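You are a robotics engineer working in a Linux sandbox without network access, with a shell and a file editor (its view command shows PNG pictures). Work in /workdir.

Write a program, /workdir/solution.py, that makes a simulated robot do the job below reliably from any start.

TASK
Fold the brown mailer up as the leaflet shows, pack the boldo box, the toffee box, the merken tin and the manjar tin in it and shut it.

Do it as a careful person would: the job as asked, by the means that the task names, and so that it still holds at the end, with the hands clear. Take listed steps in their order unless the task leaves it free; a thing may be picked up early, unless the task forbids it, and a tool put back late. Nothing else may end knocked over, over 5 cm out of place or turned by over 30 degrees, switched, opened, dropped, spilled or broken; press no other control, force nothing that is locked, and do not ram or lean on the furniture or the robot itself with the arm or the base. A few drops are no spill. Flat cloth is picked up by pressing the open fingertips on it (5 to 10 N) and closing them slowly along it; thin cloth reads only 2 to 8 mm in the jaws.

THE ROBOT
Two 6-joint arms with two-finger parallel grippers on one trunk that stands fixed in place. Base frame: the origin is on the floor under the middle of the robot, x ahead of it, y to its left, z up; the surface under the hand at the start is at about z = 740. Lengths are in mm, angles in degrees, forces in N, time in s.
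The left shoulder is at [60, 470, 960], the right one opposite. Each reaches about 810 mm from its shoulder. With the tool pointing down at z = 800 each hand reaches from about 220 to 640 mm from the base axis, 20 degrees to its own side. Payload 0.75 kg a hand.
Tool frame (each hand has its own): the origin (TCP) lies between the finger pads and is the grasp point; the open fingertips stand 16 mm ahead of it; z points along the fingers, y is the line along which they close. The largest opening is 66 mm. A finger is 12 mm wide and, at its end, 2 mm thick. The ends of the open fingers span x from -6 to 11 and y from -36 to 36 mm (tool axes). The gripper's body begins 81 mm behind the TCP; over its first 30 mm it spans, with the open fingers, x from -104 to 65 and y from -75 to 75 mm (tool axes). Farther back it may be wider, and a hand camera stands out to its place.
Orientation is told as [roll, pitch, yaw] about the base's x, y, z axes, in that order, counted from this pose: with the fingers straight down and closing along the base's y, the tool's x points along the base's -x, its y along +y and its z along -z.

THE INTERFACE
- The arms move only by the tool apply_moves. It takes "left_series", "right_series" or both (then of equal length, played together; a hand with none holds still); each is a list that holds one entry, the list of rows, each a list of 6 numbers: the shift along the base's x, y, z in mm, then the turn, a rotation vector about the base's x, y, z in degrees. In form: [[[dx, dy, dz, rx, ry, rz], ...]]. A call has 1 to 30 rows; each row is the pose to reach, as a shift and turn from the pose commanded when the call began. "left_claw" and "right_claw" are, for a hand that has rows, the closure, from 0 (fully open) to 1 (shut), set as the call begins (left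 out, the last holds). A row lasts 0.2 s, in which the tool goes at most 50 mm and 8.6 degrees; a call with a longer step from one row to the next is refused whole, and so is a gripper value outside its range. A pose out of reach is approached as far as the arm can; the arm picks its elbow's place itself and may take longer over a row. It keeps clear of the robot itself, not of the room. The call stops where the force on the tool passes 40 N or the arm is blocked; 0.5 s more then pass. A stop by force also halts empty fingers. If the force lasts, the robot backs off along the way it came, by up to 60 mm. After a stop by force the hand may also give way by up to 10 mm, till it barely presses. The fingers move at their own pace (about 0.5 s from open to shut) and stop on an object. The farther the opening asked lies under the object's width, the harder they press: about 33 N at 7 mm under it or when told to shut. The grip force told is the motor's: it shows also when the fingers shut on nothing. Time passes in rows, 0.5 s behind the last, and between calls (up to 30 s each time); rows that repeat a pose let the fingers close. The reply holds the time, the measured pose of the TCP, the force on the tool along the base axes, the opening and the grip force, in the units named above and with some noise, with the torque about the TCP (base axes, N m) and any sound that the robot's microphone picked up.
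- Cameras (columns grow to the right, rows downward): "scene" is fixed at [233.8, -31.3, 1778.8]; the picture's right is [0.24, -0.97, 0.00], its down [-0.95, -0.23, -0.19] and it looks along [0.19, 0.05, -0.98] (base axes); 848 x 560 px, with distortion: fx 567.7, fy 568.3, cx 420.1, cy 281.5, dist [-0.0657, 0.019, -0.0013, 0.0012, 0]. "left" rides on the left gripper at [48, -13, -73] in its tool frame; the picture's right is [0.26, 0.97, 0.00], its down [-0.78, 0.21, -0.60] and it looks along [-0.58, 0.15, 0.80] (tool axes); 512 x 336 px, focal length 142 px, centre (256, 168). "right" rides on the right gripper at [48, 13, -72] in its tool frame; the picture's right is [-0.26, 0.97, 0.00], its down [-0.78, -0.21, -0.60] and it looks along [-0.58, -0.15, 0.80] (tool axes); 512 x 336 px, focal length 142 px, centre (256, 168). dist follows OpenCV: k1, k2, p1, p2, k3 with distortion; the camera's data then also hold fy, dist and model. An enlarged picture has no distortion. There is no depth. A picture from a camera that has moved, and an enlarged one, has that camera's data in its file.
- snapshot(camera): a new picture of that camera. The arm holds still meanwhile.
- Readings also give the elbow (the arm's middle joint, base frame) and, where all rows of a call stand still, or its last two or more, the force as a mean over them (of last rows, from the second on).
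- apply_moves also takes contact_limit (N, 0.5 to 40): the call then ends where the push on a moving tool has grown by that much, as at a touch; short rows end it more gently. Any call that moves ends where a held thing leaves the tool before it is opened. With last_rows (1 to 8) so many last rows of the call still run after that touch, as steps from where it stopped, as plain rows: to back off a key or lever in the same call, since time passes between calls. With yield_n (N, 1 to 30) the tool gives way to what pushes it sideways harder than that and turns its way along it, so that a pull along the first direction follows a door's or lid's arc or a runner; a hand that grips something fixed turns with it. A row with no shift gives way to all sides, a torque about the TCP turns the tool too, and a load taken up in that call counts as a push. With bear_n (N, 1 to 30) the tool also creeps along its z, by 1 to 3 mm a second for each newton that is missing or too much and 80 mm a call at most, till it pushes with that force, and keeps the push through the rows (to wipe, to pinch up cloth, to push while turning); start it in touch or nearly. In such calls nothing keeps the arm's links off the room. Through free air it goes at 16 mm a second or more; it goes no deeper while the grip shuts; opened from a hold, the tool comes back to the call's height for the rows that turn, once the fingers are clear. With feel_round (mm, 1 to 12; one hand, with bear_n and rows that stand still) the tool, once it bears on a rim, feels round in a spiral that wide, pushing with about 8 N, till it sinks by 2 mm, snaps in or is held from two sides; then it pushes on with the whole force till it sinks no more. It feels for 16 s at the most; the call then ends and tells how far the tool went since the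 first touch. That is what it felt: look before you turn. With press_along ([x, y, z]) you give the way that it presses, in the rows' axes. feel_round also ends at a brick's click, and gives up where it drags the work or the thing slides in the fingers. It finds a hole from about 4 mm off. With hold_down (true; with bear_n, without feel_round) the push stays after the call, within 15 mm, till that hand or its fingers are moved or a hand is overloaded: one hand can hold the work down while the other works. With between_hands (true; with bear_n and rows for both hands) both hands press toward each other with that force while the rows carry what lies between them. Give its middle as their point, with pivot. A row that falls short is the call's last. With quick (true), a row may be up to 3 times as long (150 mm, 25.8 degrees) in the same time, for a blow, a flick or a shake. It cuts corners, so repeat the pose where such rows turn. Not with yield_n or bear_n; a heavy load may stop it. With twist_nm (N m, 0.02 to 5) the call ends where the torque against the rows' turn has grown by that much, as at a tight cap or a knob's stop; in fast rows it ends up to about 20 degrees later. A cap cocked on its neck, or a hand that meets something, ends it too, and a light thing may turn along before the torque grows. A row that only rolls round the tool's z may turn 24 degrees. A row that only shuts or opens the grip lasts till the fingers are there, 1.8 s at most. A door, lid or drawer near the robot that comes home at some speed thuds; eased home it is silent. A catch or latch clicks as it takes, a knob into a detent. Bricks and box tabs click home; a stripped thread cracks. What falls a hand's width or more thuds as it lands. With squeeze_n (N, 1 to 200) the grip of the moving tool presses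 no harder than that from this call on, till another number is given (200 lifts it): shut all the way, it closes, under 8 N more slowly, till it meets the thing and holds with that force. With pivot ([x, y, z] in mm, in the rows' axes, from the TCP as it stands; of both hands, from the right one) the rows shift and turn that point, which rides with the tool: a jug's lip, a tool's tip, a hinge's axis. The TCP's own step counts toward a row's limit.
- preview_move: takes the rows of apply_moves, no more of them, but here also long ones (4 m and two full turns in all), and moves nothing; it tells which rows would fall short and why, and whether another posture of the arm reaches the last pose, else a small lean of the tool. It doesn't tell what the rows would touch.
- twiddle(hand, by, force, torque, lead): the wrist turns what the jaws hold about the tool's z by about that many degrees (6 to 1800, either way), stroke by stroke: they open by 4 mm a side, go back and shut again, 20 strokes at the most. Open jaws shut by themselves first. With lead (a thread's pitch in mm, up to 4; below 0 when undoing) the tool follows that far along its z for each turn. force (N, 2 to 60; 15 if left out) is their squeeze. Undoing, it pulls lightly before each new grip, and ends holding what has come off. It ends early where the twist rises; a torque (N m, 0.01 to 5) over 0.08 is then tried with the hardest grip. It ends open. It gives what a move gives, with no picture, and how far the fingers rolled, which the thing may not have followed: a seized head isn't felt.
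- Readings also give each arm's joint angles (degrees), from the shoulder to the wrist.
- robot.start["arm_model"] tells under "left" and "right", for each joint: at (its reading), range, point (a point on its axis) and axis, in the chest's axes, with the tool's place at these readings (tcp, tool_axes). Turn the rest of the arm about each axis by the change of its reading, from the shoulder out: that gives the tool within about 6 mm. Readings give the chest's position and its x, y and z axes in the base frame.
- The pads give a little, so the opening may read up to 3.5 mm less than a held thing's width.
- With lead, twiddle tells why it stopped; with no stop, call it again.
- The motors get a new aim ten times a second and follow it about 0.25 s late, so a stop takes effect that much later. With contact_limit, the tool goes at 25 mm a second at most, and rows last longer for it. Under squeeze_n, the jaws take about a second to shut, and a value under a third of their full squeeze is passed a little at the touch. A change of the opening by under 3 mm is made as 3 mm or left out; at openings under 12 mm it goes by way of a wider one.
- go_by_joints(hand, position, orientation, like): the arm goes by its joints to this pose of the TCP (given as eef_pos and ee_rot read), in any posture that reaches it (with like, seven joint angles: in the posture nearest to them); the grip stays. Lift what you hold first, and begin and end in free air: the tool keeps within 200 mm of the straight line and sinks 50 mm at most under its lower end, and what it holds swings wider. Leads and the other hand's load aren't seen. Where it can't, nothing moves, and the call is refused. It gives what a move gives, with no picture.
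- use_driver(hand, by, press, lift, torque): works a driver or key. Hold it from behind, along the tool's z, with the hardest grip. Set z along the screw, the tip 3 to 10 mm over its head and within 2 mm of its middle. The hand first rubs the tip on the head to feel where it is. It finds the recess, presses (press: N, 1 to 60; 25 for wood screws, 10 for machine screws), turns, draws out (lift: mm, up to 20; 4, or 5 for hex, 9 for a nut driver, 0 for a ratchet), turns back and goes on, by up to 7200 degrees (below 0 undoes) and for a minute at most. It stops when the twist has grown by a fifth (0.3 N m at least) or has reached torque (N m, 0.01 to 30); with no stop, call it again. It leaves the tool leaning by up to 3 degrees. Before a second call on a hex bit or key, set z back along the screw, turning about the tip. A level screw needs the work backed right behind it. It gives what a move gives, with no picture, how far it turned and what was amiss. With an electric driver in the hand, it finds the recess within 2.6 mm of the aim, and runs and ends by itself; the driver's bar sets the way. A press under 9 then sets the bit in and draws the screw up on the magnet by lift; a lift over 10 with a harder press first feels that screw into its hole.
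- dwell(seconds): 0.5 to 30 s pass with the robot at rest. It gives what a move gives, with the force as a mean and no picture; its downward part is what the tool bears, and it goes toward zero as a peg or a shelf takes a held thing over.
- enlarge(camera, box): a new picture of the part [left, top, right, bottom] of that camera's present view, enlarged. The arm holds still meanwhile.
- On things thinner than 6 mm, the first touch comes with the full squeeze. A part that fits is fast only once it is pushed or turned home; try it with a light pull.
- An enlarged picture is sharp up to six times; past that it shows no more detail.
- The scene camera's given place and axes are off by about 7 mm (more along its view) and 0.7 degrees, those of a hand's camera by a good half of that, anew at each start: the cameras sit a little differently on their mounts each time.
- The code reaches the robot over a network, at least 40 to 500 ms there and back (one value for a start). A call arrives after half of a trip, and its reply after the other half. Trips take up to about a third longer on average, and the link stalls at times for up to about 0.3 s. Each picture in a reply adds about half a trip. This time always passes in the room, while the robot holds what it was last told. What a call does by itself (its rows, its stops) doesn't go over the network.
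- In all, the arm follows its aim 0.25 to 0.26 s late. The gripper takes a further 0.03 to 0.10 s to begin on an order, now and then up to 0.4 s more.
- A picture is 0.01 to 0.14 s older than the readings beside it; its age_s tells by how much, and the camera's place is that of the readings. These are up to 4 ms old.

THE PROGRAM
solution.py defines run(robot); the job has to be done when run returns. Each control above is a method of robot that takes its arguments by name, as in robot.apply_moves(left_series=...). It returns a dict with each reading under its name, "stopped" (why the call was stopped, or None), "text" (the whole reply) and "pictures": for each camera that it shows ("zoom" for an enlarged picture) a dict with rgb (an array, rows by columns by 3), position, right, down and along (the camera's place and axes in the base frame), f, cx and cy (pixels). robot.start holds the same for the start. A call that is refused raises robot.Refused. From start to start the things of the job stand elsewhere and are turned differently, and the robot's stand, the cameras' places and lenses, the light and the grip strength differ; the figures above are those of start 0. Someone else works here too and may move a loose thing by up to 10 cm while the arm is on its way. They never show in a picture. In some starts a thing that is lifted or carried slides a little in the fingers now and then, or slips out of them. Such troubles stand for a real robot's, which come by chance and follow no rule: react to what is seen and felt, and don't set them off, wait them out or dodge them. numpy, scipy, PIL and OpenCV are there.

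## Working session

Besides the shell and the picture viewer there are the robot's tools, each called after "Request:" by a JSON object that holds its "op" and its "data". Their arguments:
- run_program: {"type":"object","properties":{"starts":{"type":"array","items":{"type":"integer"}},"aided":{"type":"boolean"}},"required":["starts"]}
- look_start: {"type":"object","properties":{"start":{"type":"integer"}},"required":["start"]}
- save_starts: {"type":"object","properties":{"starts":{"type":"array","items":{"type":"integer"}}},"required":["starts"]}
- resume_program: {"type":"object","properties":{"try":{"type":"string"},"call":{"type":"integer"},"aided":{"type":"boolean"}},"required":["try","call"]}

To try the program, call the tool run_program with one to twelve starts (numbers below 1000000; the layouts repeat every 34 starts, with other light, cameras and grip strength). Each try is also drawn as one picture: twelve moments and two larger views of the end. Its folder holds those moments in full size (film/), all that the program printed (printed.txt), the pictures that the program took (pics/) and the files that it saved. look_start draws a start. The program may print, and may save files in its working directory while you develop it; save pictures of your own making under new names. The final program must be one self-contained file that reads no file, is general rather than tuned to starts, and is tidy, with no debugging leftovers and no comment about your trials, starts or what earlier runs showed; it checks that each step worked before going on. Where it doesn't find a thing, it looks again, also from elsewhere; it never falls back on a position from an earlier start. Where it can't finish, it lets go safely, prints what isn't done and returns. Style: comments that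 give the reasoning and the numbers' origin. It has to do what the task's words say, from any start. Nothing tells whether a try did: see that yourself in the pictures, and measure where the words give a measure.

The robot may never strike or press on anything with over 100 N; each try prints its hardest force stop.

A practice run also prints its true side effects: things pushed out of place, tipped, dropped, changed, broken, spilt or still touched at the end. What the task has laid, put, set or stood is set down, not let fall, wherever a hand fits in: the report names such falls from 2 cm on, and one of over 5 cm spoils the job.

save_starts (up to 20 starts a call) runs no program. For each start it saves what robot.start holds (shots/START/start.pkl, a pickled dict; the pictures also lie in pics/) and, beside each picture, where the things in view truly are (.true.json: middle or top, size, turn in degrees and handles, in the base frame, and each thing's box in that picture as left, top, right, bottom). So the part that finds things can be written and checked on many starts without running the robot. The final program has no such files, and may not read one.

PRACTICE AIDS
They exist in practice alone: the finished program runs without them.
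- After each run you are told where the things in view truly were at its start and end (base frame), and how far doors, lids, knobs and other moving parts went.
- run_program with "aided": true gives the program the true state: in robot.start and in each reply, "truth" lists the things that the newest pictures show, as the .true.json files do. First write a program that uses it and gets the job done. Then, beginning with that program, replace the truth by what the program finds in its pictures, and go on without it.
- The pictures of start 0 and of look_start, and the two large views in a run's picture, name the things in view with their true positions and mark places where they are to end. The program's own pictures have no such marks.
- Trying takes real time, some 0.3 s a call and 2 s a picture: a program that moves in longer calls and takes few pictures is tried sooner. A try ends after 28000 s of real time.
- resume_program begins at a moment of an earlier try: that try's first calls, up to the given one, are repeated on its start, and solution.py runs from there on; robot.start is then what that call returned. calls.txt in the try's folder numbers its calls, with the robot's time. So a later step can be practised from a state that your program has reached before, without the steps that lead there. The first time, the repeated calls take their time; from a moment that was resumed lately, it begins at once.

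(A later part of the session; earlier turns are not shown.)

```bash
cd /workdir; sed -n 1,380p src/p5_job.py
```

```text
# ---------------------------------------------------------------- the job

# Where the floor's middle has to lie (x, y, turn) for the arms to reach the work without meeting the
# robot's base: for the back wall, the front wall, the ears and side walls, and the lid.
FOR_BACK, FOR_FRONT, FOR_SIDES, FOR_LID = (308, 30, -2), (385, 15, -9), (388, 0, 0), (407, 0, 0)
# The goods wait within these bounds of x and of y to their side; the hands never come low there.
WAITING = (450, 570), (365, 485)
# The goods' places (u, v) in the box, and how far the hand leans toward the robot to clear the lid there.
PACKING = {'toffee box': (-10, 3, 8), 'boldo box': (3, 49, 12), 'manjar tin': (24, -45, 25), 'merken tin': (-26, -47, 0)}
WALL = {1: 'back', -1: 'front'}
SET_TIME = 29       # a crease keeps 0.6 of its widest fold when held this long, and 0.5 if let go at once


def finger(point, R, width, toward):
    """The tip that puts the end of one finger, the one on the side toward, at the point."""
    return point - R[:, 1] * np.sign(R[:, 1] @ toward) * width / 2


def ray(out, angle):
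    """The direction that rises by the angle from the level direction out."""
    return np.cos(np.radians(angle)) * out + np.sin(np.radians(angle)) * Z


def corner(R, direction):
    """How far the shut fingertips' corner (14 by 4 mm) stands out from their middle in that direction."""
    return 7 * abs(direction @ R[:, 0]) + 2 * abs(direction @ R[:, 1])


def side_tool(m, s, tilt, lead):
    """Jaws that close across the side wall, camera to the back; the hand leans out by tilt and to the front by lead."""
    return rot(m.along(1, 0), -s * tilt) @ rot(m.along(0, 1), -lead) @ tool(m.yaw, 0, 180)


def ramp(x, points, values):
    return float(np.interp(x, points, values))


class Job:
    """In the methods, s is the side (1 left, -1 right) and e the end (1 back, -1 front)."""

    def __init__(self, robot):
        self.rig = Rig(robot)
        self.eyes = Eyes(self.rig)
        self.mailer = None
        self.goods, self.packed, self.latched = {}, [], []

    def go(self, hand, way, speed=100, jaws=None, **options):
        self.rig.move({hand: way}, speed, jaws, **options)

    # ------------------------------------------------------------ looking

    def look(self, folds=None, busy=None):
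        """Measure the mailer, with the hands that aren't busy parked and pointing at it. folds are
        the changes that are expected."""
        m = self.mailer.but(folds or {})
        for hand, s in SIDE.items():
            if hand != busy:
                arm = self.rig.arm[hand]
                wrist = arm.true(arm.parked)[0] - DOWN @ arm.wrist
                x, y, z = m.at(15, 0, 50) - wrist
                R = tool(np.degrees(np.arctan2(y, x)), np.degrees(np.arctan2(np.hypot(x, y), -z)), -90 * s)
                self.rig.park(hand)
                self.rig.swing(hand, arm.posture(wrist + R @ arm.wrist, R, False))
        self.mailer = self.eyes.measure(m, list(folds or {}))

    def locate_blank(self):
        """Find the blank with the scene camera, with the arms out to the sides or else raised."""
        for x, y, z in ((250, 560, 1000), (400, 640, 900), (300, 330, 1150)):
            for hand, s in SIDE.items():
                self.rig.swing(hand, self.rig.arm[hand].posture(vec(x, s * y, z), DOWN, False))
            view = self.eyes.view('scene')
            self.mailer = find_blank(view)
            if self.mailer:
                self.eyes.card['scene'] = view.card
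                return view
        raise Failed('the flat mailer is not to be seen')

    def calibrate(self, thorough):
        """Calibrate the arms on the blank, in postures like those of the work."""
        # Heading, tilt and spin of the left hand, its wrist's way, the point (u, v) it aims at, and from how far.
        rough = [(-90, 0, -90, 0, 110, 110, 190), (-60, 25, -90, 0, 60, 60, 180), (-100, 35, 0, 0, 90, 100, 170),
                 (-20, 15, 0, 0, 150, 130, 150), (-90, 15, 90, 0, 100, 140, 140)]
        fine = [(-88, 45, -90, 0, 50, -20, 280), (-90, 15, 180, 0, 40, 130, 140), (-90, 0, 90, 0, 70, 100, 130),
                (-115, 48, 90, 0, 130, 90, 150), (-70, 50, 90, 0, 60, 70, 150), (-105, 60, 0, 0, 170, 30, 220),
                (-90, 22, 0, 0, 110, 20, 200), (-90, 5, -90, 0, 170, 190, 150),
                (-90, 10, 90, 1, 70, 170, 120), (-95, 50, 90, 1, 70, 90, 160), (-120, 35, 180, 1, 60, 110, 150)]
        m = self.mailer
        for hand, s in SIDE.items():
            poses = []
            for heading, tilt, spin, flipped, u, v, far in fine if thorough else rough:
                R = tool(s * heading, tilt, s * spin)
                poses.append((m.at(u, s * v) - far * R[:, 2], R, bool(flipped)))
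            self.eyes.calibrate(hand, m, poses)
        # Reach and the base's place go by the arms' readings, so the frame is shifted to agree with those.
        middle = {arm: arm.posture(vec(350, 100 * SIDE[hand], 780), DOWN, False) for hand, arm in self.rig.arm.items()}
        shift = np.mean([arm.true(q)[0] - arm.chain(q)[0] for arm, q in middle.items()], 0)[:2]
        for arm in self.rig.arm.values():
            arm.correct(arm.fix - np.r_[np.zeros(17), shift, np.zeros(4)])
        self.mailer = Mailer(m.origin - (*shift, 0), m.yaw)
        self.eyes.scene = (self.eyes.scene[0] - (*shift, 0), self.eyes.scene[1])
        self.eyes.place_scene(self.mailer)

    def until(self, what, done, step, folds, tries=3):
        """Do a step till the cameras show it done; folds are the changes expected of it."""
        for _ in range(tries):
            if done():
                return
            try:
                step()
            except Failed as trouble:
                print(f'{what}: {trouble}; looking again')
                self.let_go()
            self.look(folds)
        if not done():
            raise Failed(f'{what} did not work in {tries} tries')

    def fold(self, name, least, step, folds):
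        self.until(f'folding the {name}', lambda: self.mailer.folds[name] > least, step, folds)

    def let_go(self):
        """Take the push off both hands, open them a little and draw them back."""
        for hand, arm in self.rig.arm.items():
            if np.abs(arm.aim_q - arm.parked)[:3].max() > 8:
                self.go(hand, [(arm.tip, arm.R)], jaws=arm.width + 16, hold=3)
                self.go(hand, [(arm.tip - 40 * arm.R[:, 2] + 50 * Z, None)], 80)
                self.rig.park(hand)

    # ------------------------------------------------------------ the goods

    def search(self, name):
        """Look for a good with the scene camera, then with the hands' cameras from above."""
        found = self.eyes.good('scene', name)
        first = 1 if 'box' in name else -1
        for s, x, y in [(s, x, y) for s in (first, -first) for x, y in ((450, 300), (560, 330), (330, 300), (450, 130), (420, 450))]:
            if found:
                break
            R = tool(0, ramp(x, (400, 560), (0, 25)))
            self.rig.approach(HAND[s], [(vec(x, s * y, TABLE) - 250 * R[:, 2], R)], OPEN)
            found = self.eyes.good(HAND[s], name)
            self.rig.park(HAND[s])
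        if not found:
            raise Failed(f'the {name} is not to be seen')
        self.goods[name] = found

    def grasp(self, good, hand, leads, yaw):
        """A pose in reach that takes the good by its width, 14 mm under its top, and the hand's heading.
        Of those that lean least, the one is taken that needs the least turn to the heading yaw (the left
        hand's; the right one's is its mirror image)."""
        arm, yaw = self.rig.arm[hand], SIDE[hand] * yaw
        tip = good.centre + (good.height / 2 - 14) * Z
        headings = yaw + np.arange(-180, 180, 20) if good.round else good.yaw + vec(0, 180)
        for roll, lead in [(roll, lead) for roll in (0, 10, -10, 18, -18) for lead in leads]:
            for heading in sorted(headings, key=lambda a: abs((a - yaw + 180) % 360 - 180)):
                R = side_tool(Mailer(tip, heading), 1, roll, lead)
                if all(arm.posture(tip + back, R, False) is not None for back in (12 * R[:, 2], 90 * Z)):
                    return tip, R, heading
        raise Failed(f'the {good.name} lies out of reach')

    def pick(self, name, leads, yaw):
        """Take a good, after a last look from above it. Returns the hand and its heading."""
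        for _ in range(6):
            good = self.goods[name]
            hand = HAND[1 if good.centre[1] > 0 else -1]
            arm = self.rig.arm[hand]
            tip, R, _ = self.grasp(good, hand, leads, yaw)
            self.rig.approach(hand, [(tip + 90 * Z, R), (tip + 70 * Z, R)], OPEN)
            seen = self.eyes.good(hand, name)
            if not seen:
                self.rig.park(hand)
                self.search(name)
                continue
            self.goods[name] = seen
            tip, Q, heading = self.grasp(seen, hand, leads, yaw)
            if np.linalg.norm(seen.centre - good.centre) > 25 or np.linalg.norm(rvec(Q @ R.T)) > 30:
                continue
            self.go(hand, [(tip + 32 * Z, Q)], 120, free=True)
            self.go(hand, [(tip, Q)], 80)
            if np.linalg.norm(arm.tip - tip) < 7:
                self.go(hand, [(tip, Q)], jaws=0, hold=5)
                if abs(arm.width - seen.width + 1.5) < 4:
                    return hand, heading
            self.go(hand, [(arm.tip, None)], jaws=OPEN, hold=3)
            self.go(hand, [(tip + 70 * Z, None)])
        raise Failed(f'the {name} could not be taken')

    def carry(self, hand, name, way, speed=150, **options):
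        """Move a held good; False, with the hand open and raised, if it has slipped out."""
        arm = self.rig.arm[hand]
        try:
            self.go(hand, way, speed, carrying=True, **options)
            if arm.width > self.goods[name].width - 8:
                return True
        except Failed as trouble:
            print(f'{name}: {trouble}')
        self.go(hand, [(arm.tip, arm.R)], jaws=OPEN, hold=3)
        self.go(hand, [(arm.tip + 60 * Z, None)])
        return False

    def set_down(self, hand, name, tip, R):
        """Lower the good till it stands, open just enough to free it, and rise."""
        arm = self.rig.arm[hand]
        if not self.carry(hand, name, [(tip, R), (tip, R, -3 * Z)], 60):
            return False
        self.go(hand, [(arm.tip, None)], jaws=self.goods[name].width + 5, hold=4)
        self.go(hand, [(tip + 75 * Z, R)], 120)
        return True

    def put_aside(self, name):
        """Set a good on the nearest waiting place that leaves room for the fingers (100 mm to the next
        good). It is carried just over the others' tops."""
        for _ in range(4):
            x, y, _ = self.goods[name].centre
            if WAITING[0][0] - 5 < x < WAITING[0][1] + 5 and WAITING[1][0] - 5 < abs(y) < WAITING[1][1] + 5:
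                return
            hand, _ = self.pick(name, (0, 12, -12, 24, -24, 34, -34), 180)
            s, good, (tip, R) = SIDE[hand], self.goods[name], self.rig.arm[hand].aim
            others = [other.centre[:2] for other in self.goods.values() if other is not good]
            spots = [vec(x, s * y, tip[2]) for x in np.linspace(*WAITING[0], 5) for y in np.linspace(*WAITING[1], 5)]
            goal = max((p for p in spots if self.rig.arm[hand].posture(p + 75 * Z, R, False) is not None), default=spots[0],
                       key=lambda p: min(100, *np.linalg.norm(others - p[:2], axis=1)) - 0.01 * np.linalg.norm(p[:2] - (470, s * 380)))
            if self.carry(hand, name, [(tip + 38 * Z, R), (goal + 38 * Z, R)]) and self.set_down(hand, name, goal, R):
                self.goods[name] = Good(name, (*goal[:2], good.centre[2]), good.yaw, good.order)
                return
            self.rig.park(hand)
            self.search(name)
        raise Failed(f'the {name} could not be put aside')

    def make_room(self):
        for name in GOODS:
            if name not in self.goods:
                self.search(name)
        for name in GOODS:
            self.put_aside(name)
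            self.rig.park(HAND[1 if self.goods[name].centre[1] > 0 else -1])

    def pack(self, name):
        """The wrist can roll only one way round to the box, so the turn is made in two halves."""
        u, v, lead = PACKING[name]
        m = self.mailer
        hand, heading = self.pick(name, (lead,), 30 if self.goods[name].round else 90)
        s, (tip, R) = SIDE[hand], self.rig.arm[hand].aim
        half = rot(Z, (m.yaw - s * ((s * heading + 60) % 360 - 60)) / 2)
        goal, Q = m.at(u, v, CARD + tip[2] - TABLE), half @ half @ R
        beside = m.at(-15, s * 185, tip[2] - TABLE + 38)
        way = [(tip + 38 * Z, R), ((tip + 38 * Z + beside) / 2, half @ R), (beside, Q), (beside + 33 * Z, Q), (goal + 68 * Z, Q), (goal + 36 * Z, Q)]
        if self.carry(hand, name, way, free=True):
            self.rig.settle(hand)
            if self.set_down(hand, name, goal, Q):
                self.packed.append(name)
        self.go(hand, [(beside + 60 * Z, Q)], 150)

    # ------------------------------------------------------------ holding and moving the mailer

    def pin(self, s, u, v, force, tilt=20):
        """Press the floor onto the table with the shut fingertips."""
        m, hand = self.mailer, HAND[s]
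        R = tool(m.yaw - 90 * s, tilt, 180)
        self.rig.approach(hand, [(m.at(u, s * (v + 30), 110), R), (m.at(u, s * v, 15), R)], 0)
        self.go(hand, [(m.at(u, s * v, CARD + corner(R, Z)), R), (None, None, -force * Z)], 60)

    def unpin(self, s):
        tip, R = self.rig.arm[HAND[s]].aim
        self.go(HAND[s], [(tip, R), (tip - 120 * R[:, 2], R)], 120)

    def hold_wall(self, s):
        """Take a finished side wall and press the box onto the table by it."""
        m, hand = self.mailer, HAND[s]
        tip, R = m.at(-20, s * 100, 35), side_tool(m, s, 0, 0)
        self.rig.approach(hand, [(tip + 90 * Z, R), (tip + 40 * Z, R)], 30)
        self.go(hand, [(tip, R)], 80, free=True)
        self.go(hand, [(tip, R)], jaws=0, hold=4)
        self.go(hand, [(tip, R, -8 * Z)])

    def release(self, hand, jaws, way):
        """Take the push off, open, and leave along shifts from where the hand is."""
        arm = self.rig.arm[hand]
        self.go(hand, [(None, None)])
        self.go(hand, [(arm.tip, None)], jaws=jaws, hold=3)
        self.go(hand, [(arm.tip + shift, None) for shift in way])

    def drag(self, goal):
        """Slide the flat card under both hands' fingertips. They press where the hands, 150 mm wide,
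        stay clear of the robot's base, which ends at x = 170."""
        m, spots = self.mailer, {}
        for hand, s in SIDE.items():
            spots[hand] = next(((u, s * v) for u, v in ((0, 178), (30, 178), (85, 128)) if min(m.at(u, s * v)[0], goal.at(u, s * v)[0]) > 282), (165, s * 80))

        def way(hand, share, z, force=0):
            k = Mailer(m.origin + share * (goal.origin - m.origin), m.yaw + share * (goal.yaw - m.yaw))
            ahead = goal.at(*spots[hand]) - m.at(*spots[hand])
            pull = 0.35 * ahead / max(15, np.linalg.norm(ahead)) * (share > 0)     # the card's friction on the table
            return k.at(*spots[hand], z), tool(-95 * SIDE[hand], 13, 180), force * (pull - Z)

        for hand, s in SIDE.items():
            tip, R, _ = way(hand, 0, 15)
            self.rig.approach(hand, [(tip + m.along(0, 40 * s, 120), R), (tip + 50 * Z, R), (tip, R)], 0)
        self.rig.move({h: [way(h, 0, CARD + 2), way(h, 0, CARD + 2, 14)] for h in HANDS}, 50)
        self.rig.move({h: [way(h, share, CARD + 2, 14) for share in np.linspace(0.1, 1, 5)] for h in HANDS}, 50)
        for _ in range(3):
            miss = {h: (way(h, 1, 0)[0] - arm.tip) * (1, 1, 0) for h, arm in self.rig.arm.items()}
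            if max(np.linalg.norm(d) for d in miss.values()) < 3:
                break
            self.rig.move({h: [(arm.aim[0] + 0.8 * miss[h], None, arm.push)] for h, arm in self.rig.arm.items()}, 30)
        self.rig.move({h: [(arm.tip, None), (arm.tip + goal.along(0, 30 * SIDE[h], 90), None)] for h, arm in self.rig.arm.items()}, 80)

    def shift(self, goal):
        """Slide the box by its front wall."""
        m, hand = self.mailer, 'right'

        def pose(k, back=0):
            R = rot(k.along(0, 1), m.folds['front'] - 90) @ rot(k.along(1, 0), 8) @ tool(k.yaw, 0, -90)
            return k.on('front', -FRONT - 30, -60) - back * R[:, 2], R

        self.rig.approach(hand, [pose(m, 90), pose(m, 40)], 24)
        self.go(hand, [pose(m)], 80, free=True)
        self.go(hand, [pose(m)], jaws=0, hold=4)
        self.go(hand, [pose(goal)], 40, free=True)
        self.rig.settle(hand)
        self.release(hand, 24, [-90 * pose(goal)[1][:, 2]])

    def bring(self, place, within=13):
        """Bring the mailer to within so many mm of a place; a degree counts as 3 mm."""
        def there():
            return np.abs(vec(*self.mailer.origin[:2], 3 * self.mailer.yaw) - vec(1, 1, 3) * place).max() < within

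        def slide():
            goal = Mailer((*place[:2], TABLE), place[2], self.mailer.folds)
            (self.shift if goal.folds['front'] > 60 else self.drag)(goal)
            self.mailer = goal

        self.until('moving the mailer', there, slide, {})

    # ------------------------------------------------------------ front and back wall

    def lift_edge(self, hand, R, flipped, crease, out, length, top, forces):
        """Crease a flat flap: one finger's pad pushes on its edge toward the crease and follows its arc."""
        def pad(angle, force=0, off=0):
            point = crease + (length + off) * ray(out, angle) - CARD / 2 * ray(out, angle + 90)
            return finger(point, R, OPEN, out), R, -force * ray(out, angle)

        beside, edge = pad(0, 0, 3)[0], pad(0)[0]
        self.rig.approach(hand, [(beside + 90 * Z, R), (beside + 40 * Z, R)], OPEN, flipped)
        self.go(hand, [(beside + 10 * Z, R)], free=True)
        self.go(hand, [(beside, R), (beside, R, -5 * Z), (edge, R, -6 * Z - 5 * out)], 40, hold=2)
        self.go(hand, [(edge, R, -6 * Z - forces[0] * out)], 40, hold=1)
        self.go(hand, [pad(a, ramp(a, (25, top), forces)) for a in np.linspace(0, top, 14)], 40, hold=3)
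        self.go(hand, [pad(0.75 * top, 0.6 * forces[1]), pad(0.5 * top, 0, 3), pad(0.38 * top, 0, 13)], 50)

    def lift_ear(self, e):
        """Give the left ear of a flat wall a slope, so that the jaws can take it."""
        m = self.mailer
        self.pin(-1, 70 if e > 0 else -50, 60, 14)
        self.lift_edge('left', tool(m.yaw - 90, 8, -90), False, m.at(80 * e, EAR, CARD / 2), m.along(0, 1), 51.2, 53, (7, 7))
        self.go('left', [(self.rig.arm['left'].aim[0] + 70 * Z, None)])
        self.unpin(-1)

    def tilt_wall(self, e):
        """Take the sloping ear by its two edges and roll the wall up by it, as far as the table lets the
        hand lean. The other hand then pins the floor, which the lid's weight would tip up."""
        m, arm, out, ear = self.mailer, self.rig.arm['left'], self.mailer.along(e, 0), f'left {WALL[e]} ear'
        lean, spin, v, top = (-5, 90, 124, 58) if e > 0 else (25, -90, 120, 54)
        R, crease, start = rot(m.along(1, 0), -lean) @ tool(m.yaw, 0, spin), m.at(e * FRONT, v, CARD / 2), m.folds[WALL[e]]
        near, far = ((m.on(ear, e * u, v) - crease) @ out for u in (59.5, 111))

        def pose(roll, force=0, back=0):
            turn = rot(cross(out, Z), roll)
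            return crease + turn @ ((near + far) / 2 * out + (CARD / 2 + 7 * abs(R[2, 0])) * Z - back * R[:, 2]), turn @ R, -force * Z

        self.rig.approach('left', [pose(0, 0, 90)], far - near + 14)
        self.go('left', [pose(0, 0, 10)], 80, free=True)
        self.go('left', [pose(0, 0, 1)], 40)
        self.go('left', [pose(0, 0, 1)], 40, far - near - 14, hold=5, squeeze_n=20)
        if abs(arm.width - far + near) > 6:
            raise Failed('the jaws missed the ear')
        self.go('left', [pose(roll, 10) for roll in np.r_[0:10:2.5, np.linspace(10, top, 5)]], 60)
        self.pin(-1, *((15, 85) if e > 0 else (-25, 70)), 10)
        self.rig.wait(15)
        rest = 0.55 * (start + top) - start + 8
```

```bash
cd /workdir; sed -n 380,730p src/p5_job.py
```

```text
        rest = 0.55 * (start + top) - start + 8
        self.go('left', [pose(roll, 10) for roll in np.linspace(top, rest, 5)], 60)
        self.go('left', [pose(rest, 4)], 60, arm.width + 7, hold=3)
        self.go('left', [pose(rest, 0, 12)], 60)
        self.go('left', [pose(rest, 0, 70), (pose(rest, 0, 70)[0] + 30 * Z, R)])

    def raise_wall(self, e):
        """With the wall tilted, one finger gets under the ear. The jaws take its faces and bend the
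        wall to 140 degrees, so that it springs back to about upright."""
        self.tilt_wall(e)
        self.look({WALL[e]: 25}, 'right')
        m, arm = self.mailer, self.rig.arm['left']
        if m.folds[WALL[e]] < 15:
            raise Failed('the wall stayed flat')
        lean, v = (33, 131) if e > 0 else (37, 128)
        R = rot(m.along(1, 0), -lean) @ tool(m.yaw, 0, 90 * e)

        def pose(angle, force=0, back=0):
            turn = rot(m.along(0, -e), angle - 90)
            return m.at(e * FRONT, v, CARD / 2) + turn @ (36 * Z - back * R[:, 2]), turn @ R, -force * Z

        self.rig.approach('left', [pose(70, 0, 110), pose(55, 0, 70)], OPEN, e > 0)
        self.go('left', [pose(51, 0, 35)], 60, free=True)
        self.go('left', [pose(49, 0, 10), pose(47)], 40)
        self.go('left', [pose(49)], 25, 30, hold=4)
        self.go('left', [pose(51)], 25, 0, hold=6)
        self.go('left', [pose(57, 6)], 40)
        self.unpin(-1)
        self.rig.park('right')
        self.go('left', [pose(angle, 6) for angle in np.linspace(57, 141, 13)], 60)
        self.rig.wait(SET_TIME)
        self.go('left', [pose(angle, 6) for angle in np.linspace(141, 84, 8)] + [pose(84)], 60)
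        self.go('left', [pose(82)], 60, 36, hold=3)
        self.go('left', [pose(82, 0, 50), (pose(82, 0, 110)[0] + m.along(0, 30), None)])

    # ------------------------------------------------------------ ears and wings

    def sweep(self, hand, pose, start):
        """Push a flap in to 145 degrees with the shut fingertips; pose(angle, off, back, returning)
        is theirs, off from the card and drawn back by so many mm."""
        self.rig.approach(hand, [pose(start, 10, 100), pose(start, 10, 45)], 0)
        self.go(hand, [pose(start, 8)], 60, free=True)
        self.go(hand, [pose(angle) for angle in np.linspace(start, 145, 13)], 50)
        self.rig.wait(SET_TIME)
        self.go(hand, [pose(angle, 0, 0, True) for angle in np.linspace(145, 85, 6)] + [pose(75, 4, back, True) for back in (0, 100)], 120)

    def push_ear(self, s, e):
        """The push comes low on the ear, where it does not lay the wall over; the wall rights itself under it."""
        m, wall, ear = self.mailer, WALL[e], f'{HAND[s]} {WALL[e]} ear'
        start = m.folds[ear]

        def pose(angle, off=0, back=0, returning=False):
            k = m.but({ear: angle, wall: ramp(angle, (start, start + 25), (m.folds[wall], 88))})
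            outside = -k.frame(ear)[0][:, 2]
            R = tool(m.yaw - s * (90 + e * ramp(angle, (0, 140), (15, -20) if e > 0 else (10, 0))), 48, 90 * s)
            height = 13 if returning else ramp(angle, (80, 135), (24, 16))
            return k.on(ear, e * (FRONT + height), s * (EAR + 37), -CARD / 2) + outside * (corner(R, outside) + off) - back * R[:, 2], R

        self.sweep(HAND[s], pose, start)

    def push_ears(self, s):
        self.pin(-s, -12, 10, 14, 25)
        for e in WALL:
            if self.mailer.folds[f'{HAND[s]} {WALL[e]} ear'] < 68:
                self.push_ear(s, e)
        self.unpin(-s)

    def push_wing(self, s):
        m, wing = self.mailer, f'{HAND[s]} wing'

        def pose(angle, off=0, back=0, returning=False):
            k = m.but({wing: angle})
            outside = -k.frame(wing)[0][:, 2]
            R = tool(m.yaw - s * (90 + ramp(angle, (0, 140), (22, -15))), 62)
            return k.on(wing, 178, s * (WING + 37), -CARD / 2) + outside * (corner(R, outside) + off) - back * R[:, 2], R

        self.hold_tuck(-s)
        self.sweep(HAND[s], pose, m.folds[wing])
        back, out = -self.rig.arm[HAND[-s]].R[:, 2], m.along(0, -s)
        self.release(HAND[-s], 36, [15 * back + 50 * out, 20 * back + 130 * out])

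    # ------------------------------------------------------------ side walls

    def hold_box(self, s):
        """Hold the box with the hand of side s: by its wall if that is finished, else on the floor."""
        if s in self.latched:
            self.hold_wall(s)
        else:
            self.pin(s, -10, 38, 14, 22)

    def free_box(self, s):
        if s in self.latched:
            self.release(HAND[s], 30, [100 * Z])
        else:
            self.unpin(s)

    def crease_top(self, s):
        """Bend the inner wall over to 150 degrees while the outer wall lies flat. Once the wall is up,
        no finger could start these creases."""
        m, hand, out = self.mailer, HAND[s], self.mailer.along(0, s)
        crease, length = m.at(-15, s * TOP, CARD / 2), INNER_END - TOP

        def pose(angle, back=0):
            under = max(angle, 69)
            tip = crease + length * ray(out, angle) - ramp(angle, (70, 150), (21, 10)) * ray(out, under) - 3 * ray(out, under + 90)
            return tip + back * out, side_tool(m, s, ramp(angle, (70, 150), (44, 25)), 0)

        way = [(pose(24, 45)[0] + 25 * Z, pose(24)[1]), pose(24, 20)]
        if m.folds[f'{hand} top'] + m.folds[f'{hand} inner'] < 20:
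            self.lift_edge(hand, side_tool(m, s, 12, -4), True, crease, out, length, 65, (8, 3))
        else:
            self.rig.approach(hand, [(way[0][0] + 70 * Z, way[0][1])], 0, True)
        self.go(hand, way, 80, 0, free=True)
        self.go(hand, [pose(angle) for angle in np.linspace(24, 150, 19)], 50)
        self.rig.wait(10)
        self.go(hand, [pose(angle) for angle in np.linspace(150, 75, 7)] + [pose(75, 25), (pose(75, 45)[0] + 50 * Z, None)], 80)

    def crease_outer(self, s):
        """One finger slides along the table into the notch of the folded crease and bends the outer wall
        up, to leave it sloping. The other finger meanwhile leans the inner wall out of the way."""
        m, hand, out, outer = self.mailer, HAND[s], self.mailer.along(0, s), f'{HAND[s]} outer'

        def pad(point, push=0 * Z, tilt=52):
            R = tool(m.yaw - 90 * s, tilt, 90 * s)
            return finger(point, R, 44, out), R, push

        def arc(angle, off=0):
            point = m.but({outer: angle}).on(outer, -14, s * (TOP - ramp(angle, (5, 25), (0, 6))), -CARD / 2 - off)
            return pad(point, -ramp(angle, (15, 30), (6, 0)) * ray(out, angle), ramp(angle, (45, 88), (52, 35)))

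        edge = m.at(-14, s * TOP, 1.6)
        self.rig.approach(hand, [pad(edge + 65 * out + 90 * Z), pad(edge + 62 * out + 30 * Z)], 44, True)
        self.go(hand, [pad(edge + 60 * out + 8 * Z), pad(edge + 25 * out + 6 * Z)], free=True)
        self.go(hand, [pad(edge + 12 * out, -4 * Z), pad(edge, -5 * Z - 6 * out)], 40, hold=2)
        self.go(hand, [arc(angle) for angle in np.linspace(3, 30, 10)], 40)
        self.go(hand, [arc(angle) for angle in np.linspace(36, 88, 10)], 40)
        self.rig.wait(8)
        self.go(hand, [arc(angle) for angle in np.linspace(84, 40, 8)] + [arc(38, 5)], 60)
        self.go(hand, [(arc(38, 5)[0] + 35 * out + 5 * Z, None), (arc(38, 5)[0] + 55 * out + 70 * Z, None)])

    def crease_side(self, s):
        self.hold_box(-s)
        if self.mailer.folds[f'{HAND[s]} top'] + self.mailer.folds[f'{HAND[s]} inner'] < 72:
            self.crease_top(s)
        self.crease_outer(s)
        self.free_box(-s)

    def right_walls(self, s):
        """Press on both ears of one side: that holds the box and draws the front and back walls upright."""
        m, hand = self.mailer, HAND[s]
        R = tool(m.yaw - 90 * s, 46)

        def pose(share, up=0, force=0):
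            k = m.but({wall: m.folds[wall] + share * (95 - m.folds[wall]) for wall in WALL.values()})
            a, b = (k.on(f'{hand} {wall} ear', e * 107, s * (EAR + 34)) for e, wall in WALL.items())
            tip = (a + b) / 2 + up * Z + 6 * R[:, 2] + 9.3 * R[:, 0] * np.sign(R[2, 0])
            return (tip, R, -force * Z), np.linalg.norm(a - b) - 2

        self.rig.approach(hand, [pose(0, 70)[0], pose(0, 12)[0]], pose(0)[1])
        self.go(hand, [pose(0)[0], pose(0, 0, 14)[0]], 40)
        for share in (1 / 3, 2 / 3, 1):
            way, jaws = pose(share, 0, 14)
            self.go(hand, [way], 40, jaws, hold=3)

    def insist(self, hand, way, along, within, **options):
        """Follow a way, then push harder along one direction, 16 N at most, till the tip is at its end."""
        arm = self.rig.arm[hand]
        self.go(hand, way, 40, **options)
        for _ in range(3):
            miss = along * (along @ (arm.aim[0] - arm.tip))
            if np.linalg.norm(miss) > within:
                push = arm.push + miss       # the arm gives by about 1 mm per N
                self.go(hand, [(None, None, push * min(1, 16 / np.linalg.norm(push)))], 40)

    def latch(self, s):
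        """One finger stands the outer wall up, the other rolls the inner wall down over the ears; the
        jaws shut on both and push till the two tabs have clicked."""
        m, hand, out, outer = self.mailer, HAND[s], self.mailer.along(0, s), f'{HAND[s]} outer'
        arm, start, clicks = self.rig.arm[hand], m.folds[outer], self.rig.clicks

        def pad(point, tilt, width, push=0 * Z):
            R = side_tool(m, s, tilt, -16)
            return finger(point, R, width, out), R, push

        def arc(angle, depth=16, off=0):
            point = m.but({outer: angle}).on(outer, -35, s * (TOP - depth), -CARD / 2 - off)
            return pad(point, ramp(angle, (45, 88), (52, 35)), 44, -ramp(angle, (start, 85), (0, 3)) * out)

        def down(depth):
            return m.at(-35, s * (OUTER + CARD / 2 + ramp(depth, (20, 40), (1, 0))), CARD / 2 + TOP - OUTER - depth)

        (self.hold_wall if self.latched else self.right_walls)(-s)
        tip, R, _ = arc(start, 0, 8)
        self.rig.approach(hand, [(tip + 50 * out + 70 * Z, R), (tip + 42 * out + 8 * Z, R), (tip + 20 * out + 5 * Z, R)], 44, True)
        self.go(hand, [arc(start, 0, 6), arc(start, 17, 4)], 40)
        self.insist(hand, [arc(angle) for angle in np.linspace(start, 89, 8)], out, 1.5)
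        self.insist(hand, [pad(down(20), 8, 44, out * (out @ arm.push))], out, 0.8)
        self.go(hand, [pad(down(34), 3, 40)], 40, 40, hold=2)
        self.insist(hand, [pad(down(46), -1, 34)], Z, 2, jaws=34, hold=2)
        self.go(hand, [pad(down(46), -1, 24)], 40, 24, hold=3)
        self.go(hand, [pad(down(46), -1, 9)], 40, 0, hold=16)
        for force in (12, 18, 24, 28):
            if self.rig.clicks < clicks + 2:
                self.go(hand, [(None, None, -force * Z)], 40, hold=10)
        self.go(hand, [(arm.tip, arm.R)], 40, arm.width + 16, hold=3)
        self.go(hand, [(arm.tip + 60 * Z, side_tool(m, s, 2, -16)), (arm.tip + m.along(-20, 20 * s, 100), side_tool(m, s, 15, -16))], 60)
        if self.latched:
            self.free_box(-s)
        else:
            other = self.rig.arm[HAND[-s]]
            self.go(HAND[-s], [(other.tip, other.R), (other.tip - 25 * out + 12 * Z, None), (other.tip - 90 * out + 60 * Z, None)], 60)
        if self.rig.clicks >= clicks + 2:
            self.latched.append(s)

    # ------------------------------------------------------------ the lid

    def on_tuck(self, s, folds, back=0):
        """The pose in which the hand of side s has the tuck by its faces, near the crease."""
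        k = self.mailer.but(folds)
        R = rot(k.along(0, -1), k.folds['back'] + k.folds['lid'] + k.folds['tuck'] - 90) @ tool(k.yaw - 90 * s, 17)
        return k.on('tuck', TUCK + 14, s * 35) - back * R[:, 2], R

    def hold_tuck(self, s):
        hand, out, (tip, R) = HAND[s], self.mailer.along(0, s), self.on_tuck(s, {})
        self.rig.approach(hand, [(tip - 20 * R[:, 2] + 130 * out, R), (tip - 12 * R[:, 2] + 75 * out, R)], 36)
        self.go(hand, [(tip, R)], 80, free=True)
        self.rig.settle(hand)
        self.go(hand, [(tip, R)], jaws=0, hold=4)
        self.go(hand, [(tip, R, -8 * Z)])

    def bend_tuck(self):
        """Crease the tuck, then bring the lid forward by it, so that it is left leaning over the box."""
        def pose(lid, tuck, force):
            return *self.on_tuck(1, {'lid': lid, 'tuck': tuck}), -force * Z

        m = self.mailer
        self.hold_tuck(1)
        self.go('left', [pose(m.folds['lid'], tuck, 8) for tuck in np.linspace(m.folds['tuck'], 105, 13)], 60)
        self.rig.wait(10)
        self.go('left', [pose(lid, 105 - lid * 54 / 42, 10) for lid in np.linspace(m.folds['lid'], 42, 10)], 50)
        self.rig.wait(10)
        self.go('left', [pose(lid, 51, 5) for lid in np.linspace(42, 25, 4)], 50)
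        back = -55 * self.rig.arm['left'].R[:, 2]
        self.release('left', 36, [back, back + m.along(0, 130)])

    def shut(self):
        """The right hand straddles the lid's front crease: one finger bends the tuck in while the other
        brings the lid down. The left hand stops the box from behind."""
        m, backward = self.mailer, self.mailer.along(1, 0)
        lid0, tuck0 = m.folds['lid'], m.folds['tuck']

        def axes(pitch):
            return rot(m.along(0, -1), pitch) @ tool(m.yaw + 90, 22)

        def straddle(lid, tuck, pitch=None, off=0):
            k = m.but({'lid': lid, 'tuck': tuck})
            outside, upside = (-k.frame(name)[0][:, 2] for name in ('tuck', 'lid'))
            point = k.on('tuck', TUCK + 30, 8, -CARD / 2) + off * outside
            if pitch is None:       # so that the rear finger lies on the lid
                pitch = lid - 90 + np.degrees(np.arcsin((k.on('lid', TUCK, 8, -CARD / 2 - 2.5) - point) @ upside / 52))
            R = axes(pitch)
            # The creases resist with 5 N mm per degree till they yield, the tuck's at 230 N mm.
            on_tuck = min(5 * (tuck - tuck0), 230) / 30
            on_lid = max(0, min(5.5 * (lid - lid0), 2.7 * lid) - on_tuck * (30 + (TUCK - LID) * np.cos(np.radians(tuck)))) / 58
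            return finger(point + 7 * abs(outside @ R[:, 0]) * outside, R, 52, -backward), R, -on_tuck * outside - on_lid * upside

        def press(lid, force, reach, pitch, up=0):
            R = axes(pitch)
            return finger(m.but({'lid': lid}).on('lid', LID + reach, 8, -CARD / 2) + (2.5 + up) * Z, R, OPEN, backward), R, -force * Z

        tip, R, _ = straddle(lid0, tuck0, 0, 10)
        self.rig.approach('right', [(tip + m.along(-20, -70, 25), R), (tip, R)], 52)
        self.rig.settle('right')
        self.go('right', [straddle(lid0 + share * (46 - lid0), tuck0 + 15 * share, 0) for share in np.linspace(0, 1, 5)], 40)
        stop, Q = m.at(FRONT + 12.4, 30, 48), rot(m.along(0, 1), 13) @ tool(m.yaw - 90, 35, -90)
        away = stop + m.along(20, 100, 110)
        self.rig.approach('left', [(away, Q), (stop + 12 * backward, Q)], 0)
        self.rig.settle('left')
        self.go('left', [(stop, Q)], 30)
        for steps in (((46, tuck0 + 22, -4), (46, 90, -8)), ((47, 100), (50, 114)), ((56, 114), (61, 114)), ((69, 107),)):
            way = [straddle(*step) for step in steps]
            self.rig.move({'right': way, 'left': [(stop, Q, -max(0, push @ backward - 1.5) * backward) for _, _, push in way]}, 30)
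        self.rig.move({'right': [press(73, 4, 58, 8)], 'left': [(stop, Q)]}, 30, OPEN)
        self.go('left', [(stop + 8 * backward, None), (away, None)])
        self.rig.park('left')
        self.go('right', [press(82, 5, 62, 0), press(90, 8, 66, -8), press(90, 15, 66, -8)], 30)
        self.rig.wait(30)
        self.go('right', [press(90, 0, 66, -8), press(90, 0, 66, -8, 80), (press(90, 0, 66, -8, 110)[0] + m.along(0, -120), None)], 60)

    # ------------------------------------------------------------ all of it

    def prepare(self):
        view = self.locate_blank()
        for name in GOODS:
            found, miss = find_good(view, name, view.card)
            if miss < 3.5:
                self.goods[name] = found
        self.calibrate(False)
        self.make_room()
        self.look()
        self.bring(FOR_BACK)
        self.calibrate(True)
        self.look()

    def end_wall(self, e):
        self.bring(FOR_BACK if e > 0 else FOR_FRONT)
        self.fold(f'left {WALL[e]} ear', 12, lambda: self.lift_ear(e), {f'left {WALL[e]} ear': 22})
        self.fold(WALL[e], 62, lambda: self.raise_wall(e), {WALL[e]: 77, f'left {WALL[e]} ear': 20})

    def ears(self, s):
        self.bring(FOR_SIDES, 10)
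        names = [f'{HAND[s]} {wall} ear' for wall in WALL.values()]
        self.until(f'folding the {HAND[s]} ears', lambda: min(self.mailer.folds[name] for name in names) > 68,
                   lambda: self.push_ears(s), dict.fromkeys(names, 83) | dict.fromkeys(WALL.values(), 74))

    def side_wall(self, s):
        outer, top, inner = (f'{HAND[s]} {name}' for name in ('outer', 'top', 'inner'))
        self.fold(outer, 22, lambda: self.crease_side(s), {outer: 35, top: 95, inner: 4})
        self.until(f'latching the {HAND[s]} wall', lambda: s in self.latched, lambda: self.latch(s),
                   {outer: 90, top: 80, inner: 99} | dict.fromkeys(WALL.values(), 89))

    def steps(self):
        yield 'making room', self.prepare
        for e, wall in WALL.items():
            yield f'the {wall} wall', lambda: self.end_wall(e)
        for s, hand in HAND.items():
            yield f'the {hand} ears', lambda: self.ears(s)
        for s, hand in HAND.items():
            yield f'the {hand} wall', lambda: self.side_wall(s)
        yield 'placing the box', lambda: self.bring(FOR_LID, 7)
        for name in PACKING:
            yield f'packing the {name}', lambda: self.until(f'packing the {name}', lambda: name in self.packed, lambda: self.pack(name), {})
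        for s, hand in HAND.items():
            yield f'the {hand} wing', lambda: self.fold(f'{hand} wing', 70, lambda: self.push_wing(s), {f'{hand} wing': 88})
        yield 'the tuck', lambda: self.fold('tuck', 40, self.bend_tuck, {'tuck': 55, 'lid': 23})
        yield 'shutting the lid', lambda: self.fold('lid', 86, self.shut, {'lid': 91, 'tuck': 90})


def run(robot):
    job = Job(robot)
    for what, step in job.steps():
        try:
            step()
        except (Failed, robot.Refused) as trouble:
            print(f'Not done: {what}, and all after it ({trouble}).')
            try:
                job.let_go()
            except (Failed, robot.Refused):
                print('The hands could not be drawn back.')
            return
    print('The mailer is folded, packed and shut.')
```

```bash
cd /workdir; cat dev/harness.py dev/mk.py dev/dog.py dev/lg.sh; cat dev/t6.py; grep -n "read_mailer" dev/dry.py dev/rd.py
```

```text
# ---------------------------------------------------------------- practice harness
import pickle, base64, traceback, builtins, sys, time as _t
np.set_printoptions(precision=1, suppress=True, linewidth=220)
_log = open('log.txt', 'w'); _T0 = _t.time()
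def log(*a): builtins.print(*a, file=_log, flush=True)
def print(*a): builtins.print(*a); log('PRINT', *a)
TRUTH = {}; CALLS = [0]; MARKS = {}; LAST = {}; FRAME = [0, 0, 0]; JOB = []
CENTRE = {'back': (86.2, 0), 'front': (-85.7, 0), 'lid': (170.5, 0), 'tuck': (251.3, 0), 'floor': (0, 0)}
for _h, _s in SIDE.items(): CENTRE |= {f'{_h} {k}': (u, _s * v) for k, (u, v) in {'back ear': (84.8, 124.9), 'front ear': (-84.8, 124.8), 'outer': (0, 132.9), 'top': (0, 165.9), 'inner': (0, 198.1), 'wing': (171.3, 113.5)}.items()}
def short(k):
    for a, b in {'left': 'L', 'right': 'R', 'front': 'f', 'back': 'b', 'outer': 'out', 'inner': 'in', ' ': ''}.items(): k = k.replace(a, b)
    return k
def panel_name(k): return 'floor' if k == 'brown mailer' else k.replace('brown mailer ', '').replace(' wall top', ' top').replace(' wall', '').replace('lid wing', 'wing').replace(' flap', '')
def note_truth(r):
    for t in r.get('truth') or []: TRUTH[panel_name(t['name'])] = dict(t, call=CALLS[0])
def true_mailer(since):
    """in the true frame, from the parts seen since that call"""
    names = [k for k in PANELS if k != 'floor']; fresh = [k for k in PANELS if k in TRUTH and TRUTH[k]['call'] >= since]
    f = TRUTH['floor']; x0 = np.r_[f['centre'][:2], f['yaw'] + 90, [TRUTH.get(k, {}).get('now', 0) for k in names]]
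    mk = lambda x: Mailer((*x[:2], TABLE), x[2], dict(zip(names, x[3:])))
    if 'DRY' in globals() or len(fresh) < 2: return mk(x0)
    def misses(x): m = mk(x); return np.concatenate([(m.on(k, *CENTRE[k]) - TRUTH[k]['centre']) * (1, 1, 0.3) for k in fresh]) / 0.4
    return mk(refine(misses, x0, x0, np.r_[20, 20, 10, [0.1 if k in fresh else 20 for k in names]], (50, 10, 4, 3))[0])
def to_mine(p): return np.r_[(rot(Z, FRAME[2]) @ vec(*p[:2], 0))[:2] + FRAME[:2], p[2]]
def mine(m): return Mailer(to_mine(m.origin), m.yaw + FRAME[2], m.folds)
def tell(m): return f"{m.origin[:2]} {m.yaw:.1f} " + ' '.join(f'{short(k)}={v:.0f}' for k, v in m.folds.items() if abs(v) > 1.5)
class Logged:
    def __init__(s, robot): s._r = robot; s.start = robot.start; s.Refused = robot.Refused; note_truth(robot.start)
    def __getattr__(s, k):
        f = getattr(s._r, k)
        def g(*a, **kw):
            r = f(*a, **kw); CALLS[0] += 1; note_truth(r); LAST['r'] = r
            extra = [l for l in r['text'].split('\n') if l and not l.startswith(('t:', 'stops so far', 'left_', 'right_', 'chest', 'left joints', 'right joints', 'truth', 'picture'))]
            if extra and k not in ('snapshot', 'enlarge'): log(f'   ![{CALLS[0]}]', ' / '.join(extra)[:200])
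            return r
        return g
def _flat(o):
    if isinstance(o, Logged): return ('@robot',)
    if globals().get(type(o).__name__) is type(o): return ('@obj', id(o), type(o).__name__, _flat(o.__dict__))
    if type(o) is dict: return {k: ('@zeros', v.shape) if k == 'rgb' else _flat(v) for k, v in o.items()}
    if type(o) in (list, tuple): return type(o)(_flat(v) for v in o)
    return o
def _build(o, robot, seen):
    if type(o) is tuple and o and isinstance(o[0], str):
        if o[0] == '@robot': return robot
        if o[0] == '@zeros': return np.zeros(o[1], np.uint8)
        if o[0] == '@obj':
            if o[1] not in seen:
                c = globals()[o[2]]; seen[o[1]] = x = c.__new__(c); x.__dict__.update(_build(o[3], robot, seen))
            return seen[o[1]]
    if type(o) is dict: return {k: _build(v, robot, seen) for k, v in o.items()}
    if type(o) in (list, tuple): return type(o)(_build(v, robot, seen) for v in o)
    return o
def mark(name):
    MARKS[name] = (CALLS[0], pickle.dumps((_flat(JOB[0]), TRUTH, FRAME)))
    pickle.dump(MARKS, open('marks.pkl', 'wb')); log(f"=== {name}: call {CALLS[0]}, t {LAST.get('r', {}).get('t', 0):.0f}, real {_t.time() - _T0:.0f}")
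def caller():
    f = sys._getframe(2); out = []
    while f and len(out) < 2:
        if f.f_code.co_name not in ('go', 'move', 'approach', '_move', 'settle', '<lambda>', 'insist', 'carry'): out.append(f.f_code.co_name + ('' if out else f':{f.f_lineno}'))
        f = f.f_back
    return out[0]
_move = Rig.move
def move(rig, ways, *a, **k):
    try: return _move(rig, ways, *a, **k)
    finally:
        m = JOB[0].mailer; who = caller(); snap = ''
        if any(who.startswith(w) for w in SNAP) and not k.get('free') and 'DRY' not in globals():
            rig.robot.snapshot(camera='scene')
            if 'floor' in TRUTH: snap = f"| tilt {TRUTH['floor']['tilt']} " + tell(mine(true_mailer(CALLS[0])))
        if m: log(f'[{CALLS[0]}]', who, *[f"{h[0]} {m.own(rig.arm[h].tip)} e {rig.arm[h].tip - rig.arm[h].aim[0]} F {np.round(rig.arm[h].force).astype(int)} w{rig.arm[h].width:.0f}" for h in ways], snap)
Rig.move = move
_View = View.__init__
def _view_init(v, picture, pose=None): _View(v, picture, pose); v.picture = picture
View.__init__ = _view_init
def record(kind, views, **data):
    if 'DRY' in globals(): return
    pics = [({k: x for k, x in v.picture.items() if k != 'rgb'}, cv2.imencode('.png', np.uint8(v.picture['rgb']))[1], v.pose) for v in views]
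    pickle.dump(dict(data, views=pics), open(f'{kind}_{CALLS[0]:04d}.pkl', 'wb'))
flat = lambda m: (m.origin, m.yaw, m.folds)
_read = globals().get('read_mailer')
def read_mailer(views, guess, loose, *more):
    t0 = _t.time(); found = None; true = mine(true_mailer(CALLS[0] - len(views) + 1)) if 'floor' in TRUTH else None
    record('look', views, guess=flat(guess), loose=loose, true=true and flat(true), fresh=[k for k in TRUTH if TRUTH[k]['call'] > CALLS[0] - len(views)], card=JOB[0].eyes.card)
    try: found = _read and _read(views, guess, loose, *more)
    except Failed as e:
        log('   VISION failed:', e)
        if TRUST: raise
    if true: log(f'[{CALLS[0]}] LOOK true', f"tilt {TRUTH['floor']['tilt']}", tell(true))
    if found: log(f'[{CALLS[0]}] LOOK seen', tell(found), f'({_t.time() - t0:.1f} s)')
    if true and found:
        off = {k: found.folds[k] - v for k, v in true.folds.items() if abs(found.folds[k] - v) > 3}; d = found.origin - true.origin
        log('      MISS', d[:2], f'{found.yaw - true.yaw:.1f}', ' '.join(f'{short(k)}{v:+.0f}' for k, v in off.items()))
        if not TRUST and (np.linalg.norm(d) > 4 or abs(found.yaw - true.yaw) > 2 or any(abs(v) > 9 for v in off.values())): found = None; log('      USING TRUTH')
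    return found or true
_find = find_good
def find_good(view, name, card, floor=0.0):
    found, miss = _find(view, name, card, floor); t = TRUTH.get(name); fresh = t and t['call'] == CALLS[0]
    true = t and Good(name, to_mine(t['centre']), t['yaw'] + FRAME[2]); far = view.pose[0][2] > 1400
    record('good_' + name[:3], [view], name=name, card=card, floor=floor, true=t and (true.centre, true.yaw, t['tilt'], fresh))
    log(f'[{CALLS[0]}] GOOD', name, 'scene' if far else 'hand', found and (found.centre, round(found.yaw), found.order), f'miss {miss:.1f}', t and f"true {true.centre} {true.yaw:.0f} tilt {t['tilt']} {'' if fresh else 'STALE'}")
    if not TRUST and fresh:
        bad = not found or miss >= 3.5 or np.linalg.norm(found.centre - true.centre) > (25 if far else 4) or not found.round and abs((found.yaw - true.yaw + 90) % 180 - 90) > (25 if far else 6)
        if bad: log('      USING TRUTH'); return true, 0
    return found, miss
_calibrate = Arm.calibrate
def calibrate(arm, sights): out = _calibrate(arm, sights); log('   calibrated', arm.hand, out, 'foot', arm.fix[17:]); return out
Arm.calibrate = calibrate
def set_frame(job):
    if 'floor' not in TRUTH: return
    t = true_mailer(CALLS[0]); FRAME[2] = job.mailer.yaw - t.yaw; FRAME[:2] = (job.mailer.origin - rot(Z, FRAME[2]) @ t.origin)[:2]
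    log('   frame: mailer off by', (job.mailer.origin - t.origin)[:2], f'{FRAME[2]:.1f}')
def _after(name):
    f = getattr(Job, name)
    def g(job, *a, **k): out = f(job, *a, **k); set_frame(job); return out
    setattr(Job, name, g)
_after('locate_blank'); _after('calibrate')
_steps = Job.steps
def steps(job):
    skipping = RESUME
    for what, step in _steps(job):
        if skipping and what != RESUME[2]: continue
        skipping = False; mark(what)
        if what == STOP: return
        yield what, step
    mark('end')
Job.steps = steps
_Job = Job.__init__
def _job_init(job, robot):
    JOB.append(job)
    if not RESUME: return _Job(job, robot)
    CALLS[0] = RESUME[0]; obj, truth, FRAME[:] = pickle.loads(base64.b64decode(RESUME[1])); TRUTH.update(truth)
    job.__dict__.update(_build(obj, robot, {}).__dict__)
Job.__init__ = _job_init
_run = run
def run(robot):
    try: _run(Logged(robot))
    except Exception: log(traceback.format_exc()[-1500:]); builtins.print('EXC', traceback.format_exc()[-300:])
"""mk.py [key=value ...] [resume=RUN:mark]: builds ../solution.py with the harness"""
import sys,glob,pickle,base64,os
os.chdir('/workdir/dev')
opt=dict(TRUST='False',SNAP='()',STOP='None',LIMIT='2400'); opt.update(a.split('=',1) for a in sys.argv[1:])
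res='None'
if 'resume' in opt:
    run,name=opt.pop('resume').split(':'); d=glob.glob(f'../runs/{run}*')[0]; M=pickle.load(open(d+'/marks.pkl','rb')); name=[k for k in M if name in k][0]
    n,b=M[name]; res=repr((n,base64.b64encode(b),name)); print('resume',os.path.basename(d),'call',n,name)
extra=open(opt.pop('with')).read() if 'with' in opt else ''
parts=[open(f).read() for f in sorted(glob.glob('../src/p*.py'))]+[''.join(f'{k} = {v}\n' for k,v in opt.items())+f'RESUME = {res}\n',open('harness.py').read(),extra,open('dog.py').read()]
src='\n'.join(parts); compile(src,'solution.py','exec'); open('../solution.py','w').write(src)

import threading as _th, os as _os, sys as _sys, time as _time, faulthandler as _fh
_inner_run = run
def run(robot):
    """practice only: end the process if it computes for 120 s without a call, or runs past the limit"""
    beat = [_time.time()]; t0 = _time.time()
    class Watched:
        def __getattr__(s, k):
            f = getattr(robot, k)
            if k in ('start', 'Refused'): return f
            def g(*a, **kw):
                beat[0] = None
                try: return f(*a, **kw)
                finally: beat[0] = _time.time()
            return g
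    def dog():
        while True:
            _time.sleep(2); b = beat[0]
            if (b and _time.time() - b > 120) or _time.time() - t0 > globals().get('LIMIT', 900):
                _fh.dump_traceback(file=open('dog.txt', 'w')); _os._exit(3)
    _th.Thread(target=dog, daemon=True).start()
    _inner_run(Watched())
#!/bin/bash
# lg.sh RUN [pattern]: compact log
sed 's/  */ /g; s/\[ /[/g; s/ \]/]/g' /workdir/runs/$1*/log.txt | grep -E "${2:-===|LOOK|MISS|PRINT|TRUTH|!|Error|frame}" | cut -c1-${W:-200}
exec(open('t2.py').read().split("if __name__=='__main__':\n  for n")[0])
np.set_printoptions(precision=0)
for n in range(36):
    v=View(start(n)['pictures']['scene']); m=find_blank(v); T=truth(n); t=time.time()
    if m is None: continue
    off=m.origin[:2]-T['brown mailer']['centre'][:2]; o=[]
    for name in GOODS:
        g,miss=find_good(v,name,v.card)
        o.append('   -   ' if g is None else f"{miss:.1f}:{np.linalg.norm(g.centre[:2]-off-T[name]['centre'][:2]):.0f}"+(f"/{(g.yaw-T[name]['yaw']+90)%180-90:.0f}" if 'box' in name else '')+'T'*(g.order[2]!=2))
    print(n,*o,'%.1fs'%(time.time()-t),end=' |' if n%2==0 else '\n')
fix=pickle.load(open('fix.pkl','rb'))
for st in (20,23,14):
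    am,T,data=pickle.load(open(f'../runs/009_start{st}/data.pkl','rb')); B=Mailer([*T['brown mailer']['centre'][:2],740],T['brown mailer']['yaw']+90); o=[]
    for d in data:
        if d['pic'] is None: continue
        a=Arm(d['h'],start(st)); a.fix=np.array(fix[st][d['h']]); a.read(d['r']); v=View(d['pic'],a.camera(a.q,a.seat(d['pic']))); v.learn_card(B)
        for name in GOODS:
            g,miss=find_good(v,name,v.card)
            if g is not None and miss<2.5: o.append(f"{name[:3]}{miss:.1f}:{np.linalg.norm(g.centre[:2]-T[name]['centre'][:2]):.0f}"+(f"/{(g.yaw-T[name]['yaw']+90)%180-90:.0f}" if 'box' in name else '')+'T'*(g.order[2]!=2))
    print(st,*sorted(o))
dev/dry.py:79:G['place_camera']=lambda v,b,d: (setattr(v,'card',np.ones(3)),(v.pose,200))[1]; G['read_mailer']=lambda v,g,l,*a: g
dev/rd.py:1:"""rd.py RUNGLOB [calls...]: read_mailer on recorded looks"""
dev/rd.py:13:    m,share=read_mailer(views,before,exp)
```

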